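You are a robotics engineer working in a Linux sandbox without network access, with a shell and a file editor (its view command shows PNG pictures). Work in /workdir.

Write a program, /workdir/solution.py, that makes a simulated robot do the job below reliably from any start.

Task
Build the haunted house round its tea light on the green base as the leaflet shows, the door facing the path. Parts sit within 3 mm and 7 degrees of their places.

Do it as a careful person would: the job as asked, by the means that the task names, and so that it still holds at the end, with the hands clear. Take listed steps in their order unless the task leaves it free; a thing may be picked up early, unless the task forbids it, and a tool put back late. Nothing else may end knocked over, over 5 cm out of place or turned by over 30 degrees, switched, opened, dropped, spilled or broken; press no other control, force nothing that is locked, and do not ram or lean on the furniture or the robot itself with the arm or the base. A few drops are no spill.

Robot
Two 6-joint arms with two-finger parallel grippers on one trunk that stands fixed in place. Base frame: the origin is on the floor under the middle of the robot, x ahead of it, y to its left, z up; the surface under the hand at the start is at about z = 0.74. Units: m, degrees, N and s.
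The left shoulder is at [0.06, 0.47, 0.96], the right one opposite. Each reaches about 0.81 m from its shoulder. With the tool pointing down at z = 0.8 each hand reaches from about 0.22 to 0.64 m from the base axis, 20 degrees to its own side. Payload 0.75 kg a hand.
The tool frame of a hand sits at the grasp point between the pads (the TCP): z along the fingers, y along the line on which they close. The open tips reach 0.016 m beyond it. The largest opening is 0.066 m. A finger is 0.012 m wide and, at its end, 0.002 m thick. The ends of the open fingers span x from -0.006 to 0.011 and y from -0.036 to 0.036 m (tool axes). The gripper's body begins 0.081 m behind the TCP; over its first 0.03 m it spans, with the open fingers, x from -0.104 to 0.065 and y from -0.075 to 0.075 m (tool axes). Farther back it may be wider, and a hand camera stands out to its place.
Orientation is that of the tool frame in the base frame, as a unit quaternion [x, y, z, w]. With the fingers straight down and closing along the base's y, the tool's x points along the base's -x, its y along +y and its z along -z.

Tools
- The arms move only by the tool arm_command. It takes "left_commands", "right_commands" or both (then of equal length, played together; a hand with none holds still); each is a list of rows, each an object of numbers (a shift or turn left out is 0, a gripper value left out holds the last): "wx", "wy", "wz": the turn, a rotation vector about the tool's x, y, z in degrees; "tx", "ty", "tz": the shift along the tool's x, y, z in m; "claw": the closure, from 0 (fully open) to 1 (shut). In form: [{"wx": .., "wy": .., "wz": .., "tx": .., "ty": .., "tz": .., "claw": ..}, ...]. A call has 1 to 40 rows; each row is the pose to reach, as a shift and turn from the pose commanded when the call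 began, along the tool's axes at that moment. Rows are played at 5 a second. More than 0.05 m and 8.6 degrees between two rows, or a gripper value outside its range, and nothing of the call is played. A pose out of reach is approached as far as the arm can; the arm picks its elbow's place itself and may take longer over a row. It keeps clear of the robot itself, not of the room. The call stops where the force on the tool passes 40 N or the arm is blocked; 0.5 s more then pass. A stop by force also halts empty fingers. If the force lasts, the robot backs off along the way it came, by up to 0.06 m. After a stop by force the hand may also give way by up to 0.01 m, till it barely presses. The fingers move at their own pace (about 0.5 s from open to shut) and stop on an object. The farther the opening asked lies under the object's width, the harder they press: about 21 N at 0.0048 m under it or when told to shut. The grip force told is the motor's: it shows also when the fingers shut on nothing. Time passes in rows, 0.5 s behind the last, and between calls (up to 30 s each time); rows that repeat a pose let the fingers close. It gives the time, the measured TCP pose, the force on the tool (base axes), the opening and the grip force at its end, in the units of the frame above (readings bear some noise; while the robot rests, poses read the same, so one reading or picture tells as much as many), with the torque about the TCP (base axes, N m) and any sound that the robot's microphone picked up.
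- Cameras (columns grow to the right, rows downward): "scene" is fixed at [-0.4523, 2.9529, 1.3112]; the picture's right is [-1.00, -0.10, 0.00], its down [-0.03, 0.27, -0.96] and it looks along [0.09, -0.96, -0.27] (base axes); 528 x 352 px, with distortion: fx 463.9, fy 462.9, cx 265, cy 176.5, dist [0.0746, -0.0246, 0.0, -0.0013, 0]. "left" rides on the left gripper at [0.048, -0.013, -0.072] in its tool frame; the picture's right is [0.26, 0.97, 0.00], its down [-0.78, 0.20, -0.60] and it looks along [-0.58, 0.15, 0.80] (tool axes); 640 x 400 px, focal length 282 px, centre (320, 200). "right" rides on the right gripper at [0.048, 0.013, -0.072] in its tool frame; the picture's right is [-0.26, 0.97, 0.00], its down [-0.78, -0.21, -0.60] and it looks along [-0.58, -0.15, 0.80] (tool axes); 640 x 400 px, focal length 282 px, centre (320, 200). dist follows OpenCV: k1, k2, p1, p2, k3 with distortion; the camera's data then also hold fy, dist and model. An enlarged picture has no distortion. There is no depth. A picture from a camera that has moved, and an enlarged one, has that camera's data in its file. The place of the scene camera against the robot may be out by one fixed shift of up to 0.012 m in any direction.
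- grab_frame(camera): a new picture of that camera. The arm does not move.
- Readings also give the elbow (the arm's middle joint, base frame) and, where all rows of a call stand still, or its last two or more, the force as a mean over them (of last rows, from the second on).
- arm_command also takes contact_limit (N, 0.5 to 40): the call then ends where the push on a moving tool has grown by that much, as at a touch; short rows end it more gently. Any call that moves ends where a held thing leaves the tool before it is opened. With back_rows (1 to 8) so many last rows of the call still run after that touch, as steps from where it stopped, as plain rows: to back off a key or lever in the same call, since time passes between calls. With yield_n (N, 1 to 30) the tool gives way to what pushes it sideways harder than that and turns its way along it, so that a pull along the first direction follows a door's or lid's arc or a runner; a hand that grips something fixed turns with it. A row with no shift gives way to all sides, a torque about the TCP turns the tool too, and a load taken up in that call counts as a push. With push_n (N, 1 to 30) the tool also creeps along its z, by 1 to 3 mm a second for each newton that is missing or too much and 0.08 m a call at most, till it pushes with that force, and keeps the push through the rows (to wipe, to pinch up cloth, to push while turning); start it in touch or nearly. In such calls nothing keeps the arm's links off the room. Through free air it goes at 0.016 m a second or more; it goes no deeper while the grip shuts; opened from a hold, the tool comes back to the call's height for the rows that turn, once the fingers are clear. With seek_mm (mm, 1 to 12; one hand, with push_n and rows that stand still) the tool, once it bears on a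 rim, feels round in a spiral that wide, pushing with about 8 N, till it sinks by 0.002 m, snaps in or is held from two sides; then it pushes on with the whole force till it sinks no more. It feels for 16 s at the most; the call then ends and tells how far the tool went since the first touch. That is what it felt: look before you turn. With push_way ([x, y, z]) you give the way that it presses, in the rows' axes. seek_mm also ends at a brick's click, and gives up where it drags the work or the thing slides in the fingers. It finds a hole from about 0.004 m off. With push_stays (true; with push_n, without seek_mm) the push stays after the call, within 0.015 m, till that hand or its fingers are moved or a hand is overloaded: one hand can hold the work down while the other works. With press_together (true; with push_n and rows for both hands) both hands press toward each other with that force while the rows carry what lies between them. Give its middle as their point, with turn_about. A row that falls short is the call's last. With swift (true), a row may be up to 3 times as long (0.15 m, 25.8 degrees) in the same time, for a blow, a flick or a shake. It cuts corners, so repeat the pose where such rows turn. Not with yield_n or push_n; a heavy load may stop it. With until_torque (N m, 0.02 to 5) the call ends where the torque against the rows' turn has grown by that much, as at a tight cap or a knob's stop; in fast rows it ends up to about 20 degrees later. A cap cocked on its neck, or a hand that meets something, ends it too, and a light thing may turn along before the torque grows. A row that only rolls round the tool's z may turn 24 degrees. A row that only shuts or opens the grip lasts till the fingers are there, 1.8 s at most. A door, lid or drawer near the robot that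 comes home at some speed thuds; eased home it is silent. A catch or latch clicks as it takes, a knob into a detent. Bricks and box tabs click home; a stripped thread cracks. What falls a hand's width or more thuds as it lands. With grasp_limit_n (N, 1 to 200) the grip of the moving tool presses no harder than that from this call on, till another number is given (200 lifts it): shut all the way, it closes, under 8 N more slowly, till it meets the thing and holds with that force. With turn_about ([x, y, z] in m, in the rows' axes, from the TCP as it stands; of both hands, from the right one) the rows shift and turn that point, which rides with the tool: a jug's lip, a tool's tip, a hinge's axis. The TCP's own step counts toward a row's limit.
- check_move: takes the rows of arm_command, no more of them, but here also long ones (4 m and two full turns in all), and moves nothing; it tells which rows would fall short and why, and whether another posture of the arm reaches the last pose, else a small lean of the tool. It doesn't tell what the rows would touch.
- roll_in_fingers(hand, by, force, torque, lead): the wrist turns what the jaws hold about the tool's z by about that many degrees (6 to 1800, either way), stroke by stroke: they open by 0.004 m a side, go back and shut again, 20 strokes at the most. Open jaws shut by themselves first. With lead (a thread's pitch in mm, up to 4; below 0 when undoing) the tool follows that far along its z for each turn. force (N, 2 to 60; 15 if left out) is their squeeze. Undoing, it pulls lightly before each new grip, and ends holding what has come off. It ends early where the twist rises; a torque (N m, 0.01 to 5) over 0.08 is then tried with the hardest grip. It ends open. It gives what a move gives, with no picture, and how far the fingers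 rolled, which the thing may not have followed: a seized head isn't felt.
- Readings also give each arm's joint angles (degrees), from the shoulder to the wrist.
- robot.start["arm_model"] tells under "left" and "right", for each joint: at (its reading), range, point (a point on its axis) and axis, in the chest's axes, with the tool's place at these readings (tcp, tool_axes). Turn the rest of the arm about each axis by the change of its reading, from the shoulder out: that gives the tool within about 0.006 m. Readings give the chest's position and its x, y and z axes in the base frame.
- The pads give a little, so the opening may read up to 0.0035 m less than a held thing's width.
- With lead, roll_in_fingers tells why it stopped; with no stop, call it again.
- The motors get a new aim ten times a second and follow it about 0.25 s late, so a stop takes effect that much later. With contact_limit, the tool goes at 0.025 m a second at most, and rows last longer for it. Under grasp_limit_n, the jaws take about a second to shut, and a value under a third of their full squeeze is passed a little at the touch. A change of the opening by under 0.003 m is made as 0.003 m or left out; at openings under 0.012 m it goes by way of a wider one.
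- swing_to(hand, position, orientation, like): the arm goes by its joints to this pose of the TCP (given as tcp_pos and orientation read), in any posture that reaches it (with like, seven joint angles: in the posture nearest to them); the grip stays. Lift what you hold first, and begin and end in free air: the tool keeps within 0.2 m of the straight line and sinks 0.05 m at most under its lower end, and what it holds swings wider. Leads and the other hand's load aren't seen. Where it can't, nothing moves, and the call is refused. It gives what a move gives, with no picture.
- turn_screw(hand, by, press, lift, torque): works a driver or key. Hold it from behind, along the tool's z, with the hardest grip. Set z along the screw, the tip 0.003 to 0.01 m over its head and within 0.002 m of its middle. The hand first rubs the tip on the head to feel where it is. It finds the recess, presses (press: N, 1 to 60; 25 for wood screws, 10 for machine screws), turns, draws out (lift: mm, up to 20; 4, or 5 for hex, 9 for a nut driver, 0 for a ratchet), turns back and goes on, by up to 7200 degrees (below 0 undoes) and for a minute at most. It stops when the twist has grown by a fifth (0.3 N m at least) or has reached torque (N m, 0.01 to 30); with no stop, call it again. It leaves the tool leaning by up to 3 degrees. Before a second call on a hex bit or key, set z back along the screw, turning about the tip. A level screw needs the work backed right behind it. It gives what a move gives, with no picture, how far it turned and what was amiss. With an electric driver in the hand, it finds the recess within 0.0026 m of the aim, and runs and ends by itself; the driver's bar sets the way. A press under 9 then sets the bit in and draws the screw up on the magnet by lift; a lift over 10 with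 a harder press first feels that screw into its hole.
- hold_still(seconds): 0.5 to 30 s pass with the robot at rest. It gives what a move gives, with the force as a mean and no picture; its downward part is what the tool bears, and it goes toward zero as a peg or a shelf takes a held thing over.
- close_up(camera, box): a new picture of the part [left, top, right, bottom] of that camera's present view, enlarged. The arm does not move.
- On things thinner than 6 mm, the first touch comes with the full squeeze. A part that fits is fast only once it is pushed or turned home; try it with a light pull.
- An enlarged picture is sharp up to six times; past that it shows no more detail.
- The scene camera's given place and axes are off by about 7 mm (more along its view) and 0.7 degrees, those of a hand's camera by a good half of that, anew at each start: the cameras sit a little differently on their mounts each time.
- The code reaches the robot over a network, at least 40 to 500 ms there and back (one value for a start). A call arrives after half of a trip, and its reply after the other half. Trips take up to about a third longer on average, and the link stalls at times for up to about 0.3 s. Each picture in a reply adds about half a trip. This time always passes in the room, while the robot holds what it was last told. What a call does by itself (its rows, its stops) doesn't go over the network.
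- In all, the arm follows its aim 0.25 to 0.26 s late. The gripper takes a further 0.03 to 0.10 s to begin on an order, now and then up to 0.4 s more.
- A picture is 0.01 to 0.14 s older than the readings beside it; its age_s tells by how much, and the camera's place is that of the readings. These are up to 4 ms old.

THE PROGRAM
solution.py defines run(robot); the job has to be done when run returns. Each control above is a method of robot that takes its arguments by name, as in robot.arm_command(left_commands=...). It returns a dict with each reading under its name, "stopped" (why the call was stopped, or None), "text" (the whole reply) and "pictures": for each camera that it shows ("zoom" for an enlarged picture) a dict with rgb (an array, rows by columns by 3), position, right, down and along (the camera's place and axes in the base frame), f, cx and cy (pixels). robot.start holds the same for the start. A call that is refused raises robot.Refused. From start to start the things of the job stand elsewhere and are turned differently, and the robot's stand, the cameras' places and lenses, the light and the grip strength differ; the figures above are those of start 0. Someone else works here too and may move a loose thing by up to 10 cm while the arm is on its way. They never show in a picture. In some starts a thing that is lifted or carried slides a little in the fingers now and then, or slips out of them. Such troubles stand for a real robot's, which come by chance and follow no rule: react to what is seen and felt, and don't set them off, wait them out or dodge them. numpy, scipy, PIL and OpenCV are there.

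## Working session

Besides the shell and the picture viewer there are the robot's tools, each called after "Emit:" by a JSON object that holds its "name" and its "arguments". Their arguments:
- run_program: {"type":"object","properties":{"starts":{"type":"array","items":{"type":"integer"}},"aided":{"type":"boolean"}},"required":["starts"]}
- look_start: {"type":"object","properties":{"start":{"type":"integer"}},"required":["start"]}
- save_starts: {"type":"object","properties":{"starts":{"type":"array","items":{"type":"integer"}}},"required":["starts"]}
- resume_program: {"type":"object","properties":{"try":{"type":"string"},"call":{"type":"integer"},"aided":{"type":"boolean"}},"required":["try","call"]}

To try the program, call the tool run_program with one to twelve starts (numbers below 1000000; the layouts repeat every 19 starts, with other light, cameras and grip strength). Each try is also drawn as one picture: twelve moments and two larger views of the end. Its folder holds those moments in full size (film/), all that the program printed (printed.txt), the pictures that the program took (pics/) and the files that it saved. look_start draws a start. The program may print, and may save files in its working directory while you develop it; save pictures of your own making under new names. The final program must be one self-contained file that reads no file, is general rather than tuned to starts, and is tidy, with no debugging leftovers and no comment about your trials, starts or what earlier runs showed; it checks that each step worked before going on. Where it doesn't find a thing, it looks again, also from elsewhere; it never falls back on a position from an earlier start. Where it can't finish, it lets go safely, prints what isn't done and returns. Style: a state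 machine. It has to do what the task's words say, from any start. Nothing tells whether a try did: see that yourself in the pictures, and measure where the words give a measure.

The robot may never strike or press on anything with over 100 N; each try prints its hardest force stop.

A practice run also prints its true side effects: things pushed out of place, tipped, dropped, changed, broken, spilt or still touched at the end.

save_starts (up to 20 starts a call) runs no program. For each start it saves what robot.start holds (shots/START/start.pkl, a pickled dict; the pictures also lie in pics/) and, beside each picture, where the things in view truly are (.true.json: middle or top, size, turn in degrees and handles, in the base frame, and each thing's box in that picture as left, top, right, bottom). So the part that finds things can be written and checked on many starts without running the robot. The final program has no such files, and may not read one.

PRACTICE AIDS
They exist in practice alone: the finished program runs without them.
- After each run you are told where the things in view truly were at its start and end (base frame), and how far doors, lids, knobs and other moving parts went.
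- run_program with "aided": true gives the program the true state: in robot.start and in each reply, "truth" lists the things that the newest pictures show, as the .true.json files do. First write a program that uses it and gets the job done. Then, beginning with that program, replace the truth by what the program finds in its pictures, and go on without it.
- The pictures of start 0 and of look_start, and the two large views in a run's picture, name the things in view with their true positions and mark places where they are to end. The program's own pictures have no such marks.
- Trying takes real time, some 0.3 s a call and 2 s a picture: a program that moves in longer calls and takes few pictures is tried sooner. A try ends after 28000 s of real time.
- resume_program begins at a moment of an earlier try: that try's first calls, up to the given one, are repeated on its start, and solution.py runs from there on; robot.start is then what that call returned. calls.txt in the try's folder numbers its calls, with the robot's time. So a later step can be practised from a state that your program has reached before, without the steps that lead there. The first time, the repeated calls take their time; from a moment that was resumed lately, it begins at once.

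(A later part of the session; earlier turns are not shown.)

```bash
cd /workdir/src; cat i_scout.py j_build.py
```

```text
from h_plan import *
#---
# ---------------------------------------------------------------- finding things

class Scout:
    """Finds the things and keeps the room's knowledge of them true."""

    SURE = 5.5                                  # the worth of a fit that needs no closer look

    def __init__(self, room, planner):
        self.room, self.planner = room, planner
        self.refuted = []

    def look(self, arm, points=None, border=0.0):
        return arm.picture(points, border).among([self.room.other(arm)])

    def fit(self, things, pictures, covs, doubt):
        """Fits these things together, each with what it bears."""
        room, fits = self.room, []
        for thing, cov in zip(things, covs):
            others = room.solids(room.stack(thing, things))
            fits.append(Fit([picture.among(others) for picture in pictures], room.whole(thing, things)[0], thing.pose, cov))
        return fit_edges(fits, doubt)

    def refit(self, thing, picture):
        """Corrects the pose of a thing that stands about where it is thought to; tells if it does."""
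        fit, = self.fit([thing], [picture], [level_spread(thing.pose, 4, 4, 0.7, 0.4)], 3 * MM)
        if not fit.good:
            poses = shift(thing.pose[:3, 3]) @ frame(rz(np.radians(np.arange(-45, 46, 7.5))) @ thing.pose[:3, :3])
            fit = find(fit.pictures[0], fit.shape, self.room.whole(thing)[1], poses, 0.02, (10, 10, 0.7, 0.4))
        if fit.good:
            thing.put(fit.pose)
        return fit.good

    # ---- lost things

    def match(self, picture, thing, at, rests, window, doubts=(30, 10, 1, 0.5)):
        """The best fit of a thing that lies near this point in one of these ways."""
        kind, (shape, colours) = thing.kind, self.room.whole(thing)
        yaws = np.radians(np.arange(-120, -59, 10) if kind is LEAFLET else np.arange(0, 360, 12))
        poses = [frame(rz(yaw), at) @ rest for rest in rests
                 for yaw in yaws[:len(yaws) if lean_of(rest) > DEG else len(yaws) // len(kind.turns) + 1]]
        return find(picture, shape, colours, poses, window, doubts)

    def candidates(self, thing, pictures):
        """Fits of a lost thing in wide pictures, the best first."""
        room, (shape, colours), found = self.room, self.room.whole(thing), []
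        views, places = [picture.among(room.solids()) for picture in pictures], room.places()
        solids = [other for other in room.solids() if other.kind not in PLATES or other.kind.colours[0] in colours]
        fits = [self.match(view, thing, at, thing.kind.rests, 0.5 * shape.radius)
                for picture, view in zip(pictures, views) for at in picture.among(solids).hints(shape, colours, places)]
        for fit in sorted(fits, key=lambda fit: -fit.worth):
            known = [other.pose for other in found] + [pose for kind, pose in self.refuted if kind is thing.kind]
            if len(found) < 5 and all(norm(pose[:3, 3] - fit.pose[:3, 3]) > 0.012 for pose in known):
                views.sort(key=lambda view: view is not fit.pictures[0])
                found += fit_edges([Fit(list(views), shape, fit.pose, level_spread(fit.pose, 5, 5, 1, 0.5))], 3 * MM)
        return sorted(found, key=lambda fit: -fit.worth)

    def close_look(self, points, without, used=()):
        """An enlarged picture of these points by the arm that is best placed for it."""
        options = [(*self.planner.lookout(arm, points, (0.22, 0.32, 0.42), without, None, used), arm)
                   for arm in self.room.arms if not arm.load]
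        _, posture, arm = max(options, key=lambda option: option[0])
        if posture is not None:
            self.planner.go(arm, posture)
        return self.look(arm, points, 0.025)

    def confirm(self, thing, pose):
        """Looks closely whether the thing lies there, and how."""
        room, kind = self.room, thing.kind
        thing.put(pose)
        stack, middle = room.stack(thing), apply(pose, kind.shape.middle)
        at = np.r_[middle[:2], apply(pose, kind.shape.corners)[:, 2].min()]
        view = self.close_look(thing.points(), stack).among(room.solids(stack))
        fits = [self.match(view, thing, at, [rest], 0.02) for rest in kind.rests]
        fit = max(fits, key=lambda fit: fit.worth + 0.3 * (fit is fits[0]))
        thing.put(fit.pose)
        if not (fit.good and fit.worth > 2 and fit.tint(room.whole(thing)[1]) > 0.45):
            self.refuted.append((kind, pose))
            thing.lose()

    def seek(self, thing, pictures):
        """Looks for a lost thing in these pictures, and then closely at what resembles it."""
        for fit in self.candidates(thing, pictures)[:2]:
            if thing.lost and fit.worth > self.SURE:
                thing.put(fit.pose)
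            elif thing.lost and fit.worth > -1 and fit.tint(self.room.whole(thing)[1]) > 0.35:
                self.confirm(thing, fit.pose)

    def sweep(self, near):
        """Yields wide pictures from ever new places: first round this point, then all over the table."""
        arms, used = self.room.arms, []
        yield [self.look(arm) for arm in arms]
        for point in [near] * 2 + list(level(grid((0.35, 0.58), (0, -0.3, 0.3)), TABLE)) + [near] * 2:
            patch, pictures = level(circle(0.07, *point[:2], 12), TABLE + 0.016), []
            for arm in arms:
                merit, posture = self.planner.lookout(arm, patch, (0.22, 0.3, 0.4), used=used)
                if merit > 0:
                    self.planner.go(arm, posture)
                    pictures.append(self.look(arm))
                    used = used[-5:] + [pictures[-1].eye]
            yield pictures

    # ---- calibration

    def study(self, calibration, picture):
        """Adds the base as this picture shows it to the calibration; tells whether it agrees."""
        base = self.room.base
        poses = base.pose @ frame(rz(np.radians([0, -4, 4, -8, 8])))
        fit = find(picture, BASE.shape, BASE.colours, poses, 0.04, (20, 4, 20, 4))
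        agrees = fit.share > 0.85 and fit.count > 100 and calibration.add(picture, fit)
        if agrees:
            base.put(calibration.base)
        return agrees

    def calibrate(self, calibration, arm):
        """Views the base from the postures that tell the most about the arm's errors."""
        room, used, wanted = self.room, [], 5
        while wanted and len(used) < 9:
            corners = apply(room.base.pose, BASE.shape.corners)
            postures = arm.chain.lookouts(corners.mean(0), (0.27, 0.33, 0.4, 0.48), (40, 52, 64, 78))
            postures = postures[room.clearance(arm, postures) > 0.05]
            posture = max(postures, key=lambda q: calibration.worth(arm.side, q) - 0.5 * np.abs(q - arm.q).max()
                          - 9 * any(np.abs(q - other).max() < 25 * DEG for other in used))
            used.append(posture)
            self.planner.go(arm, posture)
            wanted -= self.study(calibration, self.look(arm, corners, 0.03))
        self.planner.go(arm, overviews(arm)[0])
        return wanted == 0

    # ---- parts in the hand and in the house

    def sight(self, move):
        """Measures the held part and its seat's support together; tells whether each was seen."""
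        arm, thing, support = move.arm, move.thing, move.seat.support
        things = [thing] + [support] * bool(support)
        points = np.vstack([each.points() for each in things])
        pictures = [self.look(arm), self.look(self.room.other(arm), points, 0.012)]
        pad = adjoint(inv(thing.place) @ shift(PAD))
        covs = [pad @ spread((3, 1, 3), (2, 5, 2)) @ pad.T] + [level_spread(each.pose, 3, 2, 0.7, 0.4) for each in things[1:]]
        fits = self.fit(things, pictures, covs, 2.5 * MM)
        if fits[0].share < 0.75:
            thing.put(self.slid(fits[0], arm.pose @ shift(PAD), covs[0]).pose, arm)
        if support and not fits[1].good:
            self.refit(support.root, pictures[1])
        if min(fit.share for fit in fits) < 0.75:
            fits = self.fit(things, pictures, covs, 2 * MM)
        for each, fit in zip(things, fits):
            if fit.good:
                each.correct(fit.pose)
        return fits[0].good, fits[-1].good or not support

    def slid(self, fit, pad, cov):
        """The best fit of a held part that may have slid and turned between the pads."""
        best = fit
        for x, z, turn in grid((0, -4 * MM, 4 * MM), (0, 4 * MM, 9 * MM), np.radians([0, -9, 9, -20, 20])):
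            pose = pad @ frame(ry(turn), (x, 0, z)) @ inv(pad) @ fit.expected
            if best.share < 0.8:
                best = max(best, *fit_edges([Fit(fit.pictures, fit.shape, pose, cov)], 3 * MM), key=lambda fit: fit.worth)
        return best

    def gauge(self, parts, pictures):
        """For each of these parts of the house: whether it is seen, its pose, and whether it sits well."""
        things = list(dict.fromkeys([part.parent for part in parts] + parts))
        covs = [spread(3, 3) if thing in parts else level_spread(thing.pose, 3, 2, 0.7, 0.4) for thing in things]
        fits = dict(zip(things, self.fit(things, pictures, covs, 2.5 * MM)))
        found = []
        for part in parts:
            fit, below = fits[part], fits[part.parent]
            middle = shift(part.shape.middle)
            off = untwist(inv((below if below.good else part.parent).pose @ part.seat.spot @ middle) @ fit.pose @ middle)
            found.append((fit.good, fit.pose, norm(off[:3]) < 2.5 * MM and norm(off[3:]) < 6 * DEG))
        return found
from i_scout import *
#---
# ---------------------------------------------------------------- the job

class Builder:
    """The state machine: each state does one step, checks it, and returns the next state."""

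    PATIENCE = 12                               # setbacks borne before the next part sits
    NUDGES = np.array([(0, 0), (0, 0), (1, 0), (-1, 0), (0, 1), (0, -1)]) * 0.9 * MM

    def __init__(self, robot):
        self.refused, self.calibration = robot.Refused, Calibration()
        self.room = Room([Arm(robot, side, self.calibration) for side in SIDES])
        self.planner = Planner(self.room)
        self.scout = Scout(self.room, self.planner)
        self.pictures = []                      # wide ones, not yet searched
        self.chores = None                      # the moves that make the site ready, once planned
        self.move, self.setbacks, self.ending = Move(), 0, False

    def run(self):
        state = self.survey
        while state:
            try:
                state = state()
            except (Trouble, self.refused) as trouble:
                state = self.setback(trouble, self.recover)

    def setback(self, reason, state):
        print(f'Setback: {reason}')
        self.setbacks += 1
        if self.setbacks > self.PATIENCE + 4:
            return self.report
        return self.give_up if self.setbacks > self.PATIENCE and not self.ending else state

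    # ---- getting to know the table

    def survey(self):
        """Takes wide pictures of the whole table."""
        self.calibration.forget()
        self.pictures = []
        for thing in self.room.things:
            thing.lost = thing.parent is None
        for arm in self.room.arms:
            arm.swing(overviews(arm)[0])
        for arm in self.room.arms:
            for posture in overviews(arm)[::-1]:
                arm.travel([posture])
                self.pictures.append(self.scout.look(arm))
        return self.find_base

    def find_base(self):
        base = self.room.base
        for pictures in itertools.chain([self.pictures], self.scout.sweep(self.room.cells.mean(0))):
            fits = [self.scout.match(picture, base, at, BASE.rests, 0.06, (20, 4, 20, 4)) for picture in pictures
                    for at in picture.hints(BASE.shape, BASE.colours, self.room.cells)]
            fit = max(fits, key=lambda fit: fit.worth, default=None)
            if fit and fit.worth > 4:
                base.put(levelled(fit.pose))
                return self.calibrate
        return self.give_up

    def calibrate(self):
        """Finds the arms' errors from views of the base."""
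        for picture in self.pictures:
            self.scout.study(self.calibration, picture)
        if not all(self.scout.calibrate(self.calibration, arm) for arm in self.room.arms):
            return self.setback('the views of the base disagree', self.survey)
        for picture in self.pictures:
            chain = self.calibration.chains[picture.side]
            picture.put(chain.tool(picture.q), chain.mount)
        return self.search

    def search(self):
        """Looks for all that is lost."""
        room, lost = self.room, [thing for thing in self.room.things if thing.lost]
        near = next((thing.pose[:3, 3] for thing in lost if thing.place is not None), room.cells.mean(0))
        first, self.pictures, self.scout.refuted = [self.pictures] * bool(self.pictures), [], []
        if self.chores:
            self.chores = None
        for pictures in itertools.chain(first, self.scout.sweep(near)):
            for thing in lost:
                if thing.lost:
                    self.scout.seek(thing, pictures)
            room.chart(pictures)
            if not any(thing.lost for thing in lost):
                return self.choose
        return self.give_up

    # ---- moving a thing

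    def choose(self):
        """Decides what to move next."""
        room, planner = self.room, self.planner
        if any(thing.lost for thing in room.things):
            return self.search
        if any(arm.load for arm in room.arms):
            return self.carry
        if not room.steps_left():
            return self.inspect
        fresh = self.chores is None
        if fresh:
            self.chores = planner.arrangement()
        seats = room.steps_left()[0]
        self.move = self.chores[0] if self.chores else planner.next_move(seats) or planner.detour(seats)
        if self.move.cost >= HOPEFUL and not fresh:
            self.chores = None
            return self.choose
        return self.approach if self.move else self.give_up

    def approach(self):
        """Brings the hand over the thing and looks whether that is still where it was."""
        move, planner = self.move, self.planner
        arm, root, before = move.arm, move.thing.root, move.pick
        planner.watch(move)
        planner.go(arm, planner.hover(move))
        if not self.scout.refit(root, self.scout.look(arm, root.points(), 0.03)):
            root.lose()
            return self.setback(f'the {root.kind.name} is not where it was', self.search)
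        moved = untwist(inv(before) @ move.pick)
        if norm(moved[:3]) > 6 * MM or norm(moved[3:]) > 8 * DEG:
            self.chores = None if self.chores else self.chores
            return self.setback(f'the {root.kind.name} has moved', self.choose)
        return self.grasp

    def grasp(self):
        move = self.move
        arm, thing, goal = move.arm, move.thing, move.pick
        arm.grip(move.opening)
        self.planner.go(arm, arm.chain.joints(raised(goal, 12 * MM)))
        arm.home_in(PAD, apply(goal, PAD), min(MM, (move.opening - move.width) / 6))
        if norm(apply(arm.pose, PAD) - apply(goal, PAD)) < 4 * MM:
            arm.grip(0)
            if max(move.width - 4 * MM, 1.5 * MM) < arm.width < move.width + 2.5 * MM:
                self.take(move)
                return self.drag if thing is self.room.base else self.carry
            if arm.width < 1.5 * MM and self.setbacks > 1:
                thing.lose()
            arm.grip(move.opening)
        self.withdraw(arm)
        return self.setback(f'the {thing.kind.name} was not gripped well', self.choose)

    def take(self, move):
        """Notes how the hand holds the thing, which the pads have centred and lined up."""
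        arm, thing = move.arm, move.thing
        slip = untwist(inv(shift(PAD)) @ inv(arm.pose) @ move.pick @ shift(PAD)) * [1, 0, 1, 0, 1, 0]
        thing.put(arm.pose @ shift(PAD) @ twist(slip) @ inv(move.grip @ shift(PAD)), arm)
        arm.load = thing

    def drag(self):
        """Slides the base over the table."""
        move = self.move
        move.arm.travel(move.arm.chain.joints(move.way[1:] @ inv(move.thing.place)), 0.009)
        move.arm.relax()
        return self.release

    def carry(self):
        """Brings the held part over its seat, or else over one that this hold allows."""
        planner, arm = self.planner, self.move.arm
        slack = max(self.move.opening - self.move.width, planner.TIGHT)
        wanted = [] if self.ending else [[self.move.seat], self.room.steps_left()[0]]
        for seats in itertools.chain(wanted, map(planner.stops, [arm.load])):
            move = planner.onward(arm, seats, slack) or planner.onward(arm, seats, planner.TIGHT)
            if move:
                break
        else:
            raise Trouble(f'there is no place for the {arm.load.kind.name}')
        move.thing.place, move.turn, self.move = move.thing.place @ move.turn, np.eye(4), move
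        planner.rise(arm)
        planner.watch(move)
        planner.go(arm, arm.chain.joints(raised(move.seat.pose @ move.grip, move.seat.entry + 0.03)))
        return self.aim

    def aim(self):
        """Measures the part against its seat."""
        move, used = self.move, []
        for _ in range(3):
            part_seen, seat_seen = self.scout.sight(move)
            if part_seen and seat_seen:
                return self.insert if self.planner.onward(move.arm, [move.seat], self.planner.TIGHT) else self.carry
            used.append(self.room.other(move.arm).view().eye)
            self.planner.watch(move, used)
        if seat_seen:
            return self.insert
        move.seat.support.root.lose()
        return self.setback(f'the {move.seat.support.kind.name} is not where it was', self.search)

    def insert(self):
        """Lowers the part into its seat and feels whether it goes all the way."""
        arm, thing, seat = self.move.arm, self.move.thing, self.move.seat
        tip, goal = thing.place[:3, 3], seat.pose[:3, 3] + np.r_[self.NUDGES[self.setbacks % len(self.NUDGES)], 0]

        def height():
            return apply(arm.pose, tip)[2] - goal[2]

        arm.travel(arm.chain.joints(raised(seat.pose @ inv(thing.place), seat.entry + np.array([24, 14]) * MM)), 0.008)
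        arm.home_in(tip, goal + (seat.entry + 2.5 * MM) * UP, 0.45 * MM)
        pressed = 0.0
        while height() > 1.2 * MM and pressed < 12 * MM:
            before, step = height(), min(height() + 3 * MM, 17 * MM)
            if before < seat.entry - 8 * MM and before > 14 * MM:
                arm.slide(tip, np.r_[goal[:2], goal[2] + before - step])
            else:
                arm.push(-step * UP, int(step / (3 * MM)) + 1)
            pressed = max(pressed + step - (before - height()), 0)
        seated = height() < 2 * MM
        arm.push(pressed * UP, 2)
        if seated:
            return self.release
        self.planner.rise(arm, 0.02)
        return self.setback(f'the {thing.kind.name} did not go in', self.carry)

    def release(self):
        move = self.move
        arm, thing = move.arm, move.thing
        if thing is self.room.base:
            thing.put(levelled(thing.pose))
        else:
            thing.settle(move.seat)
        arm.load = None
        arm.grip(move.opening)
        self.withdraw(arm)
        if self.chores and thing is self.chores[0].thing:
            self.chores.pop(0)
        return self.give_up if self.ending else self.check

    def withdraw(self, arm):
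        self.planner.rise(arm, 0.02)
        arm.grip(WIDEST)

    def check(self):
        """Looks whether the thing has stayed where it was put."""
        scout, arm, thing = self.scout, self.move.arm, self.move.thing
        if not thing.parent:
            if not scout.refit(thing, scout.look(arm, thing.points(), 0.03)):
                thing.lose()
            return self.choose
        points = np.r_[thing.points(), thing.parent.points()]
        pictures = [scout.look(arm), scout.look(self.room.other(arm), points, 0.012)]
        for more in (2, 1, 0):
            (seen, pose, sits), = scout.gauge([thing], pictures)
            if seen and sits:
                self.setbacks *= thing in self.room.spare(thing.kind)
                return self.choose
            if more:
                pictures.append(scout.close_look(points, [thing, thing.parent], [picture.eye for picture in pictures]))
        if seen:
            thing.put(pose)
        else:
            thing.lose()
        return self.setback(f'the {thing.kind.name} does not sit well', self.choose)

    # ---- the end, and trouble

    def inspect(self):
        """Looks the whole house over from two sides."""
        room, scout = self.room, self.scout
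        house, pictures = room.stack(room.base), []
        points = np.vstack([thing.points(8) for thing in house])
        for _ in range(2):
            pictures.append(scout.close_look(points, house, [picture.eye for picture in pictures]))
        for part, (seen, pose, sits) in zip(house[1:], scout.gauge(house[1:], pictures)):
            if seen and not sits and room.stack(part) == [part] and part.kind in (CHIMNEY, BAT, TREE, STONE):
                part.put(pose)
                return self.setback(f'the {part.kind.name} has shifted', self.choose)
        return self.park

    def recover(self):
        """Frees the arms after a move that went wrong."""
        for arm in self.room.arms:
            if arm.load and (arm.load is self.room.base or not arm.holds()):
                arm.load.lose()
                arm.load, opening = None, arm.opening + self.planner.TIGHT
                arm.grip(min(opening, WIDEST))
            self.planner.rise(arm, 0.02)
            if not arm.load:
                arm.grip(WIDEST)
        if self.ending:
            return self.give_up
        return self.choose if self.calibration.views else self.survey

    def give_up(self):
        """Sets down what a hand still holds."""
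        self.ending = True
        return self.carry if any(arm.load for arm in self.room.arms) else self.park

    def park(self):
        self.ending = True
        for arm in self.room.arms:
            self.planner.go(arm, overviews(arm)[0])
        return self.report

    def report(self):
        missing = [seat.kind.name for step in self.room.steps_left() for seat in step]
        print('Not done: ' + ', '.join(missing) + '.' if missing else 'The house is built.')


def run(robot):
    Builder(robot).run()
```

```bash
cd /workdir; cat src/z_record.py src/build.sh tools/rp.py tools/lagv.py tools/sim.py; ls runs/020_start22 | head -20; cat runs/020_start22/printed.txt | head -60
```

```text
#---
import pickle as _pickle, traceback as _tb, time as _time
_run = run
_T = []
class _Recorder:
    def __init__(self, robot):
        self.robot, self.Refused, self.start = robot, robot.Refused, robot.start
        self.log = [('start', {}, self.strip(robot.start))]
    def strip(self, r):
        r = dict(r); r['pictures'] = {k: {a: b for a, b in p.items() if a != 'rgb'} for k, p in (r.get('pictures') or {}).items()}
        return r
    def __getattr__(self, name):
        def call(**kw):
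            try: r = getattr(self.robot, name)(**kw)
            except self.Refused as e:
                self.log.append((name, kw, str(e))); _note('REFUSED ' + str(e)[:200]); raise
            self.log.append((name, kw, self.strip(r)))
            if r.get('stopped'): _note('STOPPED ' + str(r['stopped'])[:200])
            return r
        return call
def _note(text):
    _T.append(f'{len(_REC.log) - 1:4d} {text}')
def _v(a, k=1000, n=1): return '[' + ' '.join(f'{x * k:.{n}f}' for x in a) + ']'
def _wrap(cls, name, after=None, before=None):
    plain = getattr(cls, name)
    def wrapped(self, *a, **k):
        memo = before(self, *a, **k) if before else None
        out = plain(self, *a, **k)
        if after: after(self, out, memo, *a, **k)
        return out
    setattr(cls, name, wrapped)
def _state(name):
    def before(self):
        m = self.move
        t = next((r['time_s'] for _, _, r in _REC.log[::-1] if isinstance(r, dict) and 'time_s' in r), 0)
        _note(f'== {name} t={t:.0f} cpu={_time.process_time():.0f}' + (f' {m.thing.kind.name} {m.arm.side} cost {m.cost:.2f} tilt {lean_of(m.seat.pose @ m.grip @ frame(DOWN)) / DEG:.0f} w {m.width * 1000:.0f}+{(m.opening - m.width) * 1000:.0f} at {_v(m.thing.pose[:3, 3])} {yaw_of(m.thing.pose) / DEG:.0f} to {_v(m.seat.pose[:3, 3])}' if name == 'approach' else '') + (f' width {m.arm.width * 1000:.1f}' if name in ('carry', 'drag', 'aim') else ''))
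    _wrap(Builder, name, before=before)
for _n in 'survey find_base calibrate search choose approach grasp drag carry aim insert release check inspect recover give_up park report'.split(): _state(_n)
def _f(fit): 
    d = untwist(inv(fit.expected) @ fit.pose)
    return f's{fit.share:.2f} n{fit.count} d{_v(d[:3])}{_v(d[3:], 1 / DEG)}'
_wrap(Builder, 'setback', before=lambda s, r, st: _note(f'SETBACK {r}'))
_wrap(Scout, 'fit', lambda s, out, m, things, *a: [_note(f'   fit {t.kind.name}: {_f(f)}') for t, f in zip(things, out)])
_wrap(Scout, 'refit', lambda s, out, m, t, p: _note(f'   refit {t.kind.name} {out} {_v(t.pose[:3, 3])} {yaw_of(t.pose) / DEG:.1f} lean {lean_of(t.pose) / DEG:.1f}'))
_wrap(Scout, 'study', lambda s, out, m, c, p: _note(f'   study {p.side} {out}'))
_wrap(Scout, 'slid', lambda s, out, m, *a: _note(f'   slid {_f(out)}'))
_wrap(Scout, 'gauge', lambda s, out, m, parts, p: _note('   gauge ' + ' '.join(f'{int(a)}{int(c)}' for a, b, c in out)))
_wrap(Scout, 'candidates', lambda s, out, m, t, p: _note(f'   cand {t.kind.name} ' + ' | '.join(f'{_v(f.pose[:3, 3], n=0)} l{lean_of(f.pose) / DEG:.0f} s{f.share:.2f} w{f.worth:.1f} t{f.tint(s.room.whole(t)[1]):.2f}' for f in out[:3])))
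_wrap(Scout, 'confirm', lambda s, out, m, t, p: _note(f'   confirm {t.kind.name} {not t.lost} {_v(t.pose[:3, 3])} {yaw_of(t.pose) / DEG:.0f} l{lean_of(t.pose) / DEG:.0f}'))
_wrap(Scout, 'match', lambda s, out, m, p, t, at, rests, w, *a: w == 0.02 and _note(f'      match l{lean_of(out.pose) / DEG:.0f} s{out.share:.2f} n{out.count} w{out.worth:.1f} t{out.tint(s.room.whole(t)[1]):.2f}'))
_TIP = {}
def _homed(s, out, m, tip, goal, within):
    _TIP[s.side] = tip, goal
    _note(f'   homed {_v(apply(s.pose, tip) - goal, n=2)} in {len(_REC.log) - m}')
_wrap(Arm, 'home_in', _homed, lambda s, *a: (_TIP.pop(s.side, None), len(_REC.log))[1])
_wrap(Arm, 'push', lambda s, out, m, way, rows: s.side in _TIP and _note(f'   push {_v(way)} -> {_v(apply(s.pose, _TIP[s.side][0]) - _TIP[s.side][1], n=2)}'))
def run(robot):
    global _REC
    _REC = rec = _Recorder(robot)
    try: _run(rec)
    except Exception: print(_tb.format_exc()[-900:]); _note(_tb.format_exc())
    finally:
        if type(robot).__name__ != 'Replay':
            _pickle.dump(rec.log, open('log.pkl', 'wb')); open('trace.txt', 'w').write('\n'.join(_T) + '\n')
#!/bin/bash
# build.sh [dev]  -> ../solution.py
cd /workdir/src; (cat a_geo.py; for f in b_shape.py c_body.py d_kit.py e_vis.py f_arm.py g_room.py h_plan.py i_scout.py j_build.py ${1:+z_record.py}; do echo; echo; sed '0,/^#---/d' $f; done) > ../solution.py
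"""offline helpers: recorded runs, overlays"""
import sys,pickle,glob,json,os,cv2,re
sys.path.insert(0,'/workdir/src')
import numpy as np
from PIL import Image
np.set_printoptions(precision=2,suppress=True,linewidth=200)
def rundir(n): return glob.glob(f'/workdir/runs/{n:03d}_*')[0] if isinstance(n,int) else n
def runs(k): return sorted(glob.glob(f'/workdir/runs/{k:03d}_*'),key=lambda d:int(d.split('start')[1]))
def load(d):
    L=pickle.load(open(d+'/log.pkl','rb'))
    for i,(name,kw,r) in enumerate(L):
        if isinstance(r,dict):
            for k,p in r['pictures'].items(): p['file']=f'{d}/pics/{i:03d}_{k}.png'
    return L
def withrgb(r):
    r=dict(r); r['pictures']={k:dict(p,rgb=np.array(Image.open(p['file']).convert('RGB'))) for k,p in r['pictures'].items()}; return r
class End(BaseException): pass
class Replay:
    class Refused(Exception): pass
    def __init__(s,d,until=10**9): s.L=load(d); s.start=withrgb(s.L[0][2]); s.i=0; s.until=until
    def __getattr__(s,name):
        def call(**kw):
            s.i+=1
            if s.i>=len(s.L) or s.i>s.until: raise End('end')
            n,k,r=s.L[s.i]
            if n!=name: raise End(f'diverged at {s.i}: {n} vs {name}')
            if isinstance(r,str): raise s.Refused(r)
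            return withrgb(r)
        return call
def pictures(d,M,cal=None):
    """all pictures of a run as M.Picture"""
    R=Replay(d); cal=cal or M.Calibration(); arms={s:M.Arm(R,s,cal) for s in M.SIDES}; out=[]
    for i,(n,kw,r) in enumerate(R.L):
        if not i or isinstance(r,str): continue
        if n in('grab_frame','close_up'):
            a=arms[kw['camera']]; a.opening=a.width
            class One:
                def grab_frame(s,camera): return {'pictures':{camera:list(withrgb(r)['pictures'].values())[0]}}
            a.robot=One(); p=a.picture(); p.call=i; p.zoom=n=='close_up'; out.append(p)
        else:
            for s,a in arms.items():
                if s+'_tcp_pos' in r: a.note(r)
    return out
def sheet(ims,cols,out='/workdir/pics/a.png',sc=1):
    ims=[cv2.resize(i,None,fx=sc,fy=sc,interpolation=cv2.INTER_AREA) if sc!=1 else i for i in ims]
    H=max(i.shape[0] for i in ims);W=max(i.shape[1] for i in ims)
    S=np.zeros((H*((len(ims)+cols-1)//cols),W*cols,3),np.uint8)
    for k,i in enumerate(ims): S[H*(k//cols):H*(k//cols)+i.shape[0],W*(k%cols):W*(k%cols)+i.shape[1]]=i
    if os.path.exists(out): os.remove(out)
    Image.fromarray(S).save(out)
def overlay(P,items,text='',spacing=3,im=None):
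    from a_geo import apply
    im=(P.rgb if im is None else im).copy(); cols=[(255,0,255),(0,255,255),(255,255,0),(255,80,0),(0,120,255)]
    for i,(sh,T) in enumerate(items):
        pts,n,o=P.edge_points(sh,T,spacing)
        for u,v in P.project(apply(T,pts)): im[int(round(v)),int(round(u))]=cols[i%5]
    im=np.ascontiguousarray(im[::-1,::-1]); cv2.putText(im,text,(4,16),0,0.55,(0,255,0),2); return im
def loadpic(f):
    p=json.load(open(f[:-4]+'.json')); p={k:(np.array(v) if isinstance(v,list) else v) for k,v in p.items()}
    p['rgb']=np.array(Image.open(f).convert('RGB')); return p
def pictures0(d,M,cal=None):
    """from the picture files alone (open fingers)"""
    n=int(d.split('start')[1]); st=pickle.load(open(f'/workdir/shots/{n}/start.pkl','rb'))
    class R: start=st
    cal=cal or M.Calibration(); arms={s:M.Arm(R,s,cal) for s in M.SIDES}; out=[]; side='left'
    for f in sorted(glob.glob(d+'/pics/*.png')):
        i,k=os.path.basename(f)[:-4].split('_')
        if i=='000': continue
        if k!='zoom': side=k
        p=loadpic(f); u,_,vt=np.linalg.svd(np.c_[p['right'],p['down'],p['along']])
        q=M.Chain(side).joints(M.frame(u@vt,p['position']-arms[side].skew)@M.inv(M.MOUNT[side]))
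        P=M.Picture(p,side,q,cal.chains[side].tool(q),cal.chains[side].mount,M.finger_shape(0.066),arms[side].white); arms[side].white=P.white; P.call=int(i); P.zoom=k=='zoom'; out.append(P)
    return out
def pics19(n,M):
    cal=M.Calibration(); e,B=pickle.load(open('/workdir/tools/cal19.pkl','rb'))[n]; cal.adopt(e,B,None)
    return pictures0(f'/workdir/runs/019_start{n}',M,cal),cal
def truth(n):
    out=[]
    for f in sorted(glob.glob(f'/workdir/shots/{n%19}/pics/*.true.json')):
        for x in json.load(open(f))['things']:
            if not any(x['name']==y['name'] and x['centre']==y['centre'] for y in out): out.append(x)
    return out
from rp import *
import f_arm as M
from f_arm import *
def states(d):
    """per call: side, kind, aim joints, q"""
    R=Replay(d); cal=Calibration(); arms={s:Arm(R,s,cal) for s in SIDES}; out={}
    for i,(n,kw,r) in enumerate(R.L):
        if isinstance(r,str) or not i: continue
        if n=='swing_to':
            a=arms[kw['hand']]; a.aim=frame(Rotation.from_quat(kw['orientation']).as_matrix(),kw['position']); a.note(r); out[i]=(a.side,'swing',a.plain.joints(a.aim),a.q,a.aim,None,r)
        if n=='arm_command':
            s='left' if 'left_commands' in kw else 'right'; a=arms[s]; rows=kw[s+'_commands']
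            V=np.array([[w.get(k,0) for k in('tx','ty','tz','wx','wy','wz')] for w in rows])*np.r_[1,1,1,DEG,DEG,DEG]
            aims=a.aim@twist(V); a.aim=aims[-1]; a.note(r); out[i]=(s,'turn' if np.abs(V[:,3:]).max()>1e-7 else 'shift',a.plain.joints(a.aim),a.q,a.aim,aims,r)
    return out
if __name__=='__main__':
    S=states(sys.argv[1]); pa=pq=None
    for i in range(int(sys.argv[2]),int(sys.argv[3])+1):
        if i in S:
            s,k,aj,q,aim,aims,r=S[i]; c=Chain(s)
            if pa is not None: print(i,s[0],k,0 if aims is None else len(aims),'daim',(aj-pa)/DEG,'dq',(q-pq)/DEG,'lag',(q-aj)/DEG,'dp',(c.tool(q)-c.tool(pq))[:3,3]*1000,'F',r[s+'_contact_force'])
            else: print(i,'q',q/DEG)
            pa,pq=aj,q
"""offline rooms from the truth"""
from rp import *
import h_plan as M,time
from h_plan import *
K={'graveyard base':BASE,'battery tea light':LIGHT,'upper storey':STOREY,'slate roof':ROOF,'chimney':CHIMNEY}
def room_of(n):
    class R: start=pickle.load(open(f'/workdir/shots/{n}/start.pkl','rb'))
    cal=Calibration(); arms=[Arm(R,s,cal) for s in SIDES]; room=Room(arms); T=truth(n)
    for a in arms: a.q=overviews(a)[0]
    P=lambda t:frame(rz(t['yaw']*DEG),t['centre'][:2]+[TABLE])
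    for t in T:
        if t['name'] in K:
            next(x for x in room.every(K[t['name']]) if x.lost).put(P(t))
    posts=[t for t in T if 'corner post' in t['name']]; p=P(posts[0]); p[:2,3]=np.mean([t['centre'][:2] for t in posts],0); room.every(POST_RACK)[0].put(p@spot(0,-58))
    walls=[t for t in T if t['name']=='window wall']; d=[t for t in T if t['name']=='door wall']
    room.every(WALL_RACK)[0].put(P(d[0])@spot(0,48) if d else P(min(walls,key=lambda t:t['centre'][0]))@spot(0,16))
    if n==4:
        c=room.every(CHIMNEY); c[0].put(shift([.399,-.2195,TABLE])@frame(rz(100*DEG))@CHIMNEY.rests[1]); c[1].put(frame(rz(.3),[.626,.058,TABLE]))
    C=np.vstack([apply(t.pose,t.shape.corners) for t in room.solids()]); C=C[(C[:,1]>-.16)&(C[:,1]<.28)]
    room.leaflet.put(frame(rz(-np.pi/2),[max(C[:,0].max()+.035,.57),.06,TABLE]))
    X=room.cells; room.bare[:]=((X[:,0]>.2)&(X[:,1]>-.42)&(X[:,1]<.45)).reshape(room.bare.shape); room.chart([])
    for t in room.things:
        if t.lost:
            f=room.leeway(room.solids()).ravel(); t.put(shift(X[np.argmax(np.minimum(f,.05)-.1*norm(X-[.4,-.2 if t.kind is CHIMNEY else .3,TABLE]))]))
    return room
def draw(room,text,extra=[]):
    k=330; im=np.full((int(.62*k),int(1.1*k),3),255,np.uint8); px=lambda p:np.c_[(0.6-p[:,1])*k,(0.8-p[:,0])*k].astype(np.int32)
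    col={BASE:(60,160,60),WALL:(140,40,200),DOOR:(255,120,0),STOREY:(140,40,200),ROOF:(70,70,90),CHIMNEY:(230,0,0),POST_RACK:(170,170,170),WALL_RACK:(170,170,170),LIGHT:(255,200,0),LEAFLET:(220,220,200)}
    for t in room.solids(): cv2.fillConvexPoly(im,cv2.convexHull(px(apply(t.pose,t.shape.corners))),col.get(t.kind,(0,0,0)))
    cv2.polylines(im,[px(apply(room.base.pose,np.array([[0,0,0],[0,-.07,0]])))],False,(255,255,255),2)
    for t in extra: cv2.polylines(im,[cv2.convexHull(px(apply(t.pose,t.shape.corners)))],True,(0,0,255))
    cv2.putText(im,text,(4,16),0,0.5,(0,0,0)); im[-1]=0; im[:,-1]=0; return im
def do(m): m.thing.settle(m.seat)
def tilt(T): return lean_of(T@frame(DOWN))/DEG
if __name__=='__main__':
  ims=[]
  for n in map(int,sys.argv[2:]):
    room=room_of(n); pl=Planner(room); t0=time.time(); old=[]; line=''
    for m in pl.arrangement():
        old.append(Thing(m.thing.kind,m.thing.pose)); do(m); line+=f' {m.thing.kind.name} {m.arm.side[0]} {m.cost:.2f} t{tilt(m.grip):.0f} w{m.width*1000:.0f}'
    ims.append(draw(room,str(n),old)); line+=f' ({time.time()-t0:.0f}s)'; k=0
    while room.steps_left() and k<22:
        k+=1; seats=room.steps_left()[0]; m=pl.next_move(seats)
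        if not m: m=pl.detour(seats); line+=' DETOUR'
        if not m: line+=' FAIL '+seats[0].kind.name; room.spare(seats[0].kind)[0].settle(seats[0]); continue
        line+=f' {m.thing.kind.name[:2]}{m.arm.side[0].upper()}{tilt(m.grip):.0f}'+(f'[{m.cost:.1f}]' if m.cost>.4 else '')+('t' if m.opening-m.width<.006 else ''); do(m)
    print(n,line,f'{time.time()-t0:.0f}s',flush=True)
  sheet(ims,5,out=f'/workdir/pics/{sys.argv[1]}.png')
calls.txt
film
film.png
log.pkl
pics
printed.txt
solution.py
trace.txt
Setback: the post did not go in
Setback: the post did not go in
Setback: the post did not go in
Setback: the post did not go in
Setback: the right arm finds no free way
Setback: the right arm finds no free way
Setback: the post did not go in
Setback: the post did not go in
Setback: the right arm finds no free way
Setback: the right arm finds no free way
Setback: the right arm finds no free way
Setback: the right arm finds no free way
Setback: the post did not go in
Setback: the left arm finds no free way
Setback: the left arm finds no free way
Setback: the left arm finds no free way
Setback: the right arm finds no free way
Setback: the chimney did not go in
Setback: the chimney did not go in
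Setback: the right arm finds no free way
Setback: the right arm finds no free way
Setback: the right arm finds no free way
Setback: the right arm finds no free way
Setback: the right arm finds no free way
Setback: the right arm finds no free way
Setback: the right arm finds no free way
Setback: the right arm finds no free way
Setback: the right arm finds no free way
Setback: the right arm finds no free way
Setback: the right arm finds no free way
Setback: the right arm finds no free way
Setback: the right arm finds no free way
Not done: gravestone.
```

```bash
cd /workdir; sed -n 1,400p runs/020_start22/trace.txt | awk '$1>=95 && $1<=300' | cut -c1-170
```

```text
  98    fit post holder: s0.82 n378 d[1.0 0.2 0.7][-0.0 -0.1 -0.0]
  98    refit post holder True [439.1 -129.2 740.2] -94.8 lean 0.1
  98 == grasp t=267 cpu=48
 103    homed [-0.26 0.58 2.82] in 2
 104 == carry t=276 cpu=48 width 15.1
 107 == aim t=282 cpu=48 width 15.1
 109    fit post: s0.85 n216 d[-0.9 -0.5 -0.2][-0.5 0.3 0.2]
 109    fit base: s0.98 n554 d[0.3 1.0 -0.5][0.1 -0.0 -0.0]
 109 == insert t=282 cpu=48
 113    homed [-0.08 -0.42 0.49] in 3
 114    push [-0.0 -0.0 -16.0] -> [-0.03 0.44 -12.49]
 115    push [0.0 0.0 3.0] -> [0.14 0.52 -12.45]
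 115 == release t=291 cpu=48
 118 == check t=295 cpu=49
 120    fit base: s0.97 n756 d[-0.2 0.1 0.2][-0.0 0.1 0.0]
 120    fit post: s0.85 n209 d[-0.1 -0.2 0.3][-0.1 0.1 0.1]
 120    gauge 11
 120 == choose t=295 cpu=49
 120 == approach t=295 cpu=50 post right cost 0.04 tilt 20 w 16+11 at [498.8 -112.1 744.1] -95 to [394.2 22.4 743.7]
 124    fit post holder: s0.81 n612 d[1.4 -1.4 0.3][-0.0 0.2 -0.2]
 124    refit post holder True [437.6 -130.5 740.5] -95.0 lean 0.1
 124 == grasp t=310 cpu=50
 130    homed [-0.51 -0.25 2.11] in 2
 131 == carry t=321 cpu=50 width 15.1
 135 == aim t=335 cpu=50 width 15.1
 137    fit post: s0.83 n221 d[0.6 1.2 0.6][1.1 -0.1 0.3]
 137    fit base: s0.92 n738 d[0.1 0.0 0.5][0.1 0.1 0.1]
 137 == insert t=335 cpu=51
 144    homed [-0.18 -0.02 0.73] in 6
 145    push [-0.0 -0.0 -16.2] -> [2.51 3.02 -2.99]
 146    push [0.0 0.0 12.5] -> [1.32 1.20 -3.43]
 147 SETBACK the post did not go in
 147 == carry t=350 cpu=51 width 15.1
 150 == aim t=355 cpu=51 width 15.1
 152    fit post: s0.46 n220 d[-2.5 0.7 -0.5][0.5 1.8 1.3]
 152    fit base: s0.92 n751 d[-0.5 -0.3 0.0][0.0 -0.1 0.1]
 152    slid s0.82 n213 d[2.3 0.5 -0.6][0.4 -1.9 0.7]
 152    fit post: s0.82 n215 d[0.1 0.2 0.3][0.1 -0.1 0.0]
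 152    fit base: s0.93 n749 d[-0.5 -0.3 -0.0][0.0 -0.1 0.1]
 152 == insert t=355 cpu=51
 156    homed [0.29 0.11 1.20] in 3
 157    push [-0.0 -0.0 -16.7] -> [3.58 6.08 -2.40]
 158    push [0.0 0.0 13.1] -> [2.63 4.39 -2.32]
 159 SETBACK the post did not go in
 159 == carry t=366 cpu=51 width 15.1
 162 == aim t=372 cpu=51 width 15.1
 164    fit post: s0.83 n220 d[-0.0 -0.1 0.2][-0.3 -0.1 -0.2]
 164    fit base: s0.92 n733 d[0.1 0.3 0.3][0.0 0.0 0.1]
 164 == insert t=372 cpu=51
 174    homed [-0.21 0.02 -0.30] in 9
 175    push [-0.0 -0.0 -15.2] -> [3.05 6.01 -2.51]
 176    push [0.0 0.0 13.0] -> [1.79 3.92 -2.53]
 177 SETBACK the post did not go in
 177 == carry t=388 cpu=51 width 15.1
 180 == aim t=393 cpu=51 width 15.1
 182    fit post: s0.81 n224 d[-0.1 -0.2 -0.0][-0.3 0.1 0.0]
 182    fit base: s0.91 n735 d[0.0 -0.2 -0.0][0.0 -0.0 -0.0]
 182 == insert t=393 cpu=51
 187    homed [-0.09 -0.05 0.02] in 4
 188    push [-0.0 -0.0 -15.5] -> [2.25 1.55 -3.61]
 189    push [-0.0 -0.0 -11.9] -> [8.85 5.21 -4.24]
 190    push [0.0 0.0 23.1] -> [1.10 -1.54 -10.91]
 191 SETBACK the post did not go in
 191 == carry t=407 cpu=51 width 15.1
 194 == aim t=412 cpu=51 width 15.1
 196    fit post: s0.49 n220 d[1.0 -0.6 -0.3][-0.2 -0.7 0.3]
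 196    fit base: s0.31 n730 d[0.2 0.1 0.2][0.6 -0.1 0.2]
 196    slid s0.86 n217 d[-3.0 0.1 0.2][0.5 2.8 -0.3]
 196    fit base: s0.42 n549 d[1.0 2.1 0.4][1.0 0.3 -1.1]
 196    refit base True [332.6 53.8 740.2] -159.0 lean 0.1
 196    fit post: s0.86 n220 d[0.1 0.3 0.2][0.2 -0.1 -0.0]
 196    fit base: s0.93 n664 d[0.4 1.1 0.0][0.0 0.0 0.0]
 196 == insert t=412 cpu=52
 202    homed [0.10 0.17 -0.63] in 5
 203    push [-0.0 -0.0 -14.9] -> [2.99 1.64 -3.65]
 204    push [-0.0 -0.0 -11.8] -> [5.69 3.31 -12.44]
 205    push [0.0 0.0 14.9] -> [4.41 1.77 -12.52]
 205 == release t=426 cpu=52
 208 == check t=430 cpu=52
 210    fit base: s0.94 n880 d[-0.6 -0.7 -0.2][0.0 0.1 0.1]
 210    fit post: s0.84 n245 d[-0.7 -1.1 0.2][-0.1 0.1 0.1]
 210    gauge 11
 210 == choose t=430 cpu=52
 210 == approach t=430 cpu=53 post right cost 0.01 tilt 10 w 16+11 at [489.6 -201.3 744.3] -95 to [293.3 54.6 744.3]
 212    fit post holder: s0.45 n374 d[1.3 -0.8 0.6][-0.8 -1.1 -0.5]
 212    refit post holder True [434.4 -131.5 739.5] -95.6 lean 0.4
 212 == grasp t=437 cpu=53
 218    homed [-0.90 0.39 2.57] in 2
 219 == carry t=448 cpu=54 width 15.1
 220 SETBACK the right arm finds no free way
 220 == recover t=450 cpu=55
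 223 == choose t=455 cpu=55
 223 == carry t=455 cpu=55 width 15.1
 223 SETBACK the right arm finds no free way
 223 == recover t=455 cpu=56
 226 == choose t=461 cpu=56
 226 == carry t=461 cpu=56 width 15.1
 227 == aim t=466 cpu=56 width 15.1
 229    fit post: s0.88 n300 d[0.0 -1.2 1.9][-1.2 -0.1 0.8]
 229    fit base: s0.94 n1065 d[-0.2 -0.6 -0.1][-0.0 -0.1 0.2]
 229 == insert t=466 cpu=56
 233    homed [-0.01 -0.38 0.17] in 3
 234    push [-0.0 -0.0 -15.7] -> [0.61 3.45 -3.19]
 235    push [0.0 0.0 12.3] -> [-0.42 1.13 -3.20]
 236 SETBACK the post did not go in
 236 == carry t=477 cpu=56 width 15.1
 239 == aim t=482 cpu=56 width 15.1
 241    fit post: s0.87 n290 d[1.1 1.6 -0.1][1.5 -1.3 -0.1]
 241    fit base: s0.94 n1049 d[-0.4 -0.1 -0.0][-0.0 0.0 -0.0]
 241 == insert t=482 cpu=56
 251    homed [-0.26 0.46 1.16] in 9
 252    push [-0.0 -0.0 -16.7] -> [0.75 2.79 -2.32]
 253    push [0.0 0.0 13.2] -> [0.02 -1.36 -2.33]
 254 SETBACK the post did not go in
 254 == carry t=499 cpu=56 width 15.1
 257 == aim t=504 cpu=56 width 15.1
 259    fit post: s0.88 n298 d[0.6 0.1 -0.3][-0.1 -0.2 -0.2]
 259    fit base: s0.93 n1037 d[0.3 0.1 -0.1][-0.0 -0.0 -0.0]
 259 == insert t=504 cpu=57
 263    homed [-0.11 0.06 0.64] in 3
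 264    push [-0.0 -0.0 -16.1] -> [1.67 2.00 -3.91]
 265    push [-0.0 -0.0 -11.6] -> [2.67 2.76 -12.77]
 266    push [0.0 0.0 14.3] -> [2.32 1.45 -12.58]
 266 == release t=515 cpu=57
 269 == check t=520 cpu=57
 271    fit base: s0.93 n1062 d[-0.3 -0.4 -0.2][0.0 0.1 -0.1]
 271    fit post: s0.86 n292 d[-0.3 -0.7 -0.1][-0.0 0.2 0.1]
 271    gauge 11
 271 == choose t=520 cpu=57
 271 == approach t=520 cpu=57 post right cost 0.00 tilt 0 w 16+11 at [490.0 -159.1 743.0] -96 to [319.3 -11.9 743.9]
 273 SETBACK the right arm finds no free way
 273 == recover t=526 cpu=59
 277 == choose t=533 cpu=59
 277 == approach t=533 cpu=59 post right cost 0.00 tilt 0 w 16+11 at [490.0 -159.1 743.0] -96 to [319.3 -11.9 743.9]
 278 SETBACK the right arm finds no free way
 278 == recover t=535 cpu=60
 282 == choose t=541 cpu=60
 282 == approach t=541 cpu=61 post right cost 0.00 tilt 0 w 16+11 at [490.0 -159.1 743.0] -96 to [319.3 -11.9 743.9]
 282 SETBACK the right arm finds no free way
 282 == recover t=541 cpu=62
 286 == choose t=548 cpu=62
 286 == approach t=548 cpu=63 post right cost 0.00 tilt 0 w 16+11 at [490.0 -159.1 743.0] -96 to [319.3 -11.9 743.9]
 286 SETBACK the right arm finds no free way
 286 == recover t=548 cpu=64
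 289 == choose t=554 cpu=64
 289 == approach t=554 cpu=65 post right cost 0.00 tilt 0 w 16+11 at [490.0 -159.1 743.0] -96 to [319.3 -11.9 743.9]
 292    fit post holder: s0.89 n538 d[1.7 0.2 0.5][0.3 -0.2 -0.6]
 292    refit post holder True [434.4 -133.2 740.0] -96.2 lean 0.1
 292 == grasp t=566 cpu=65
 298    homed [-0.25 0.07 2.09] in 2
 299 == carry t=576 cpu=65 width 15.1
```

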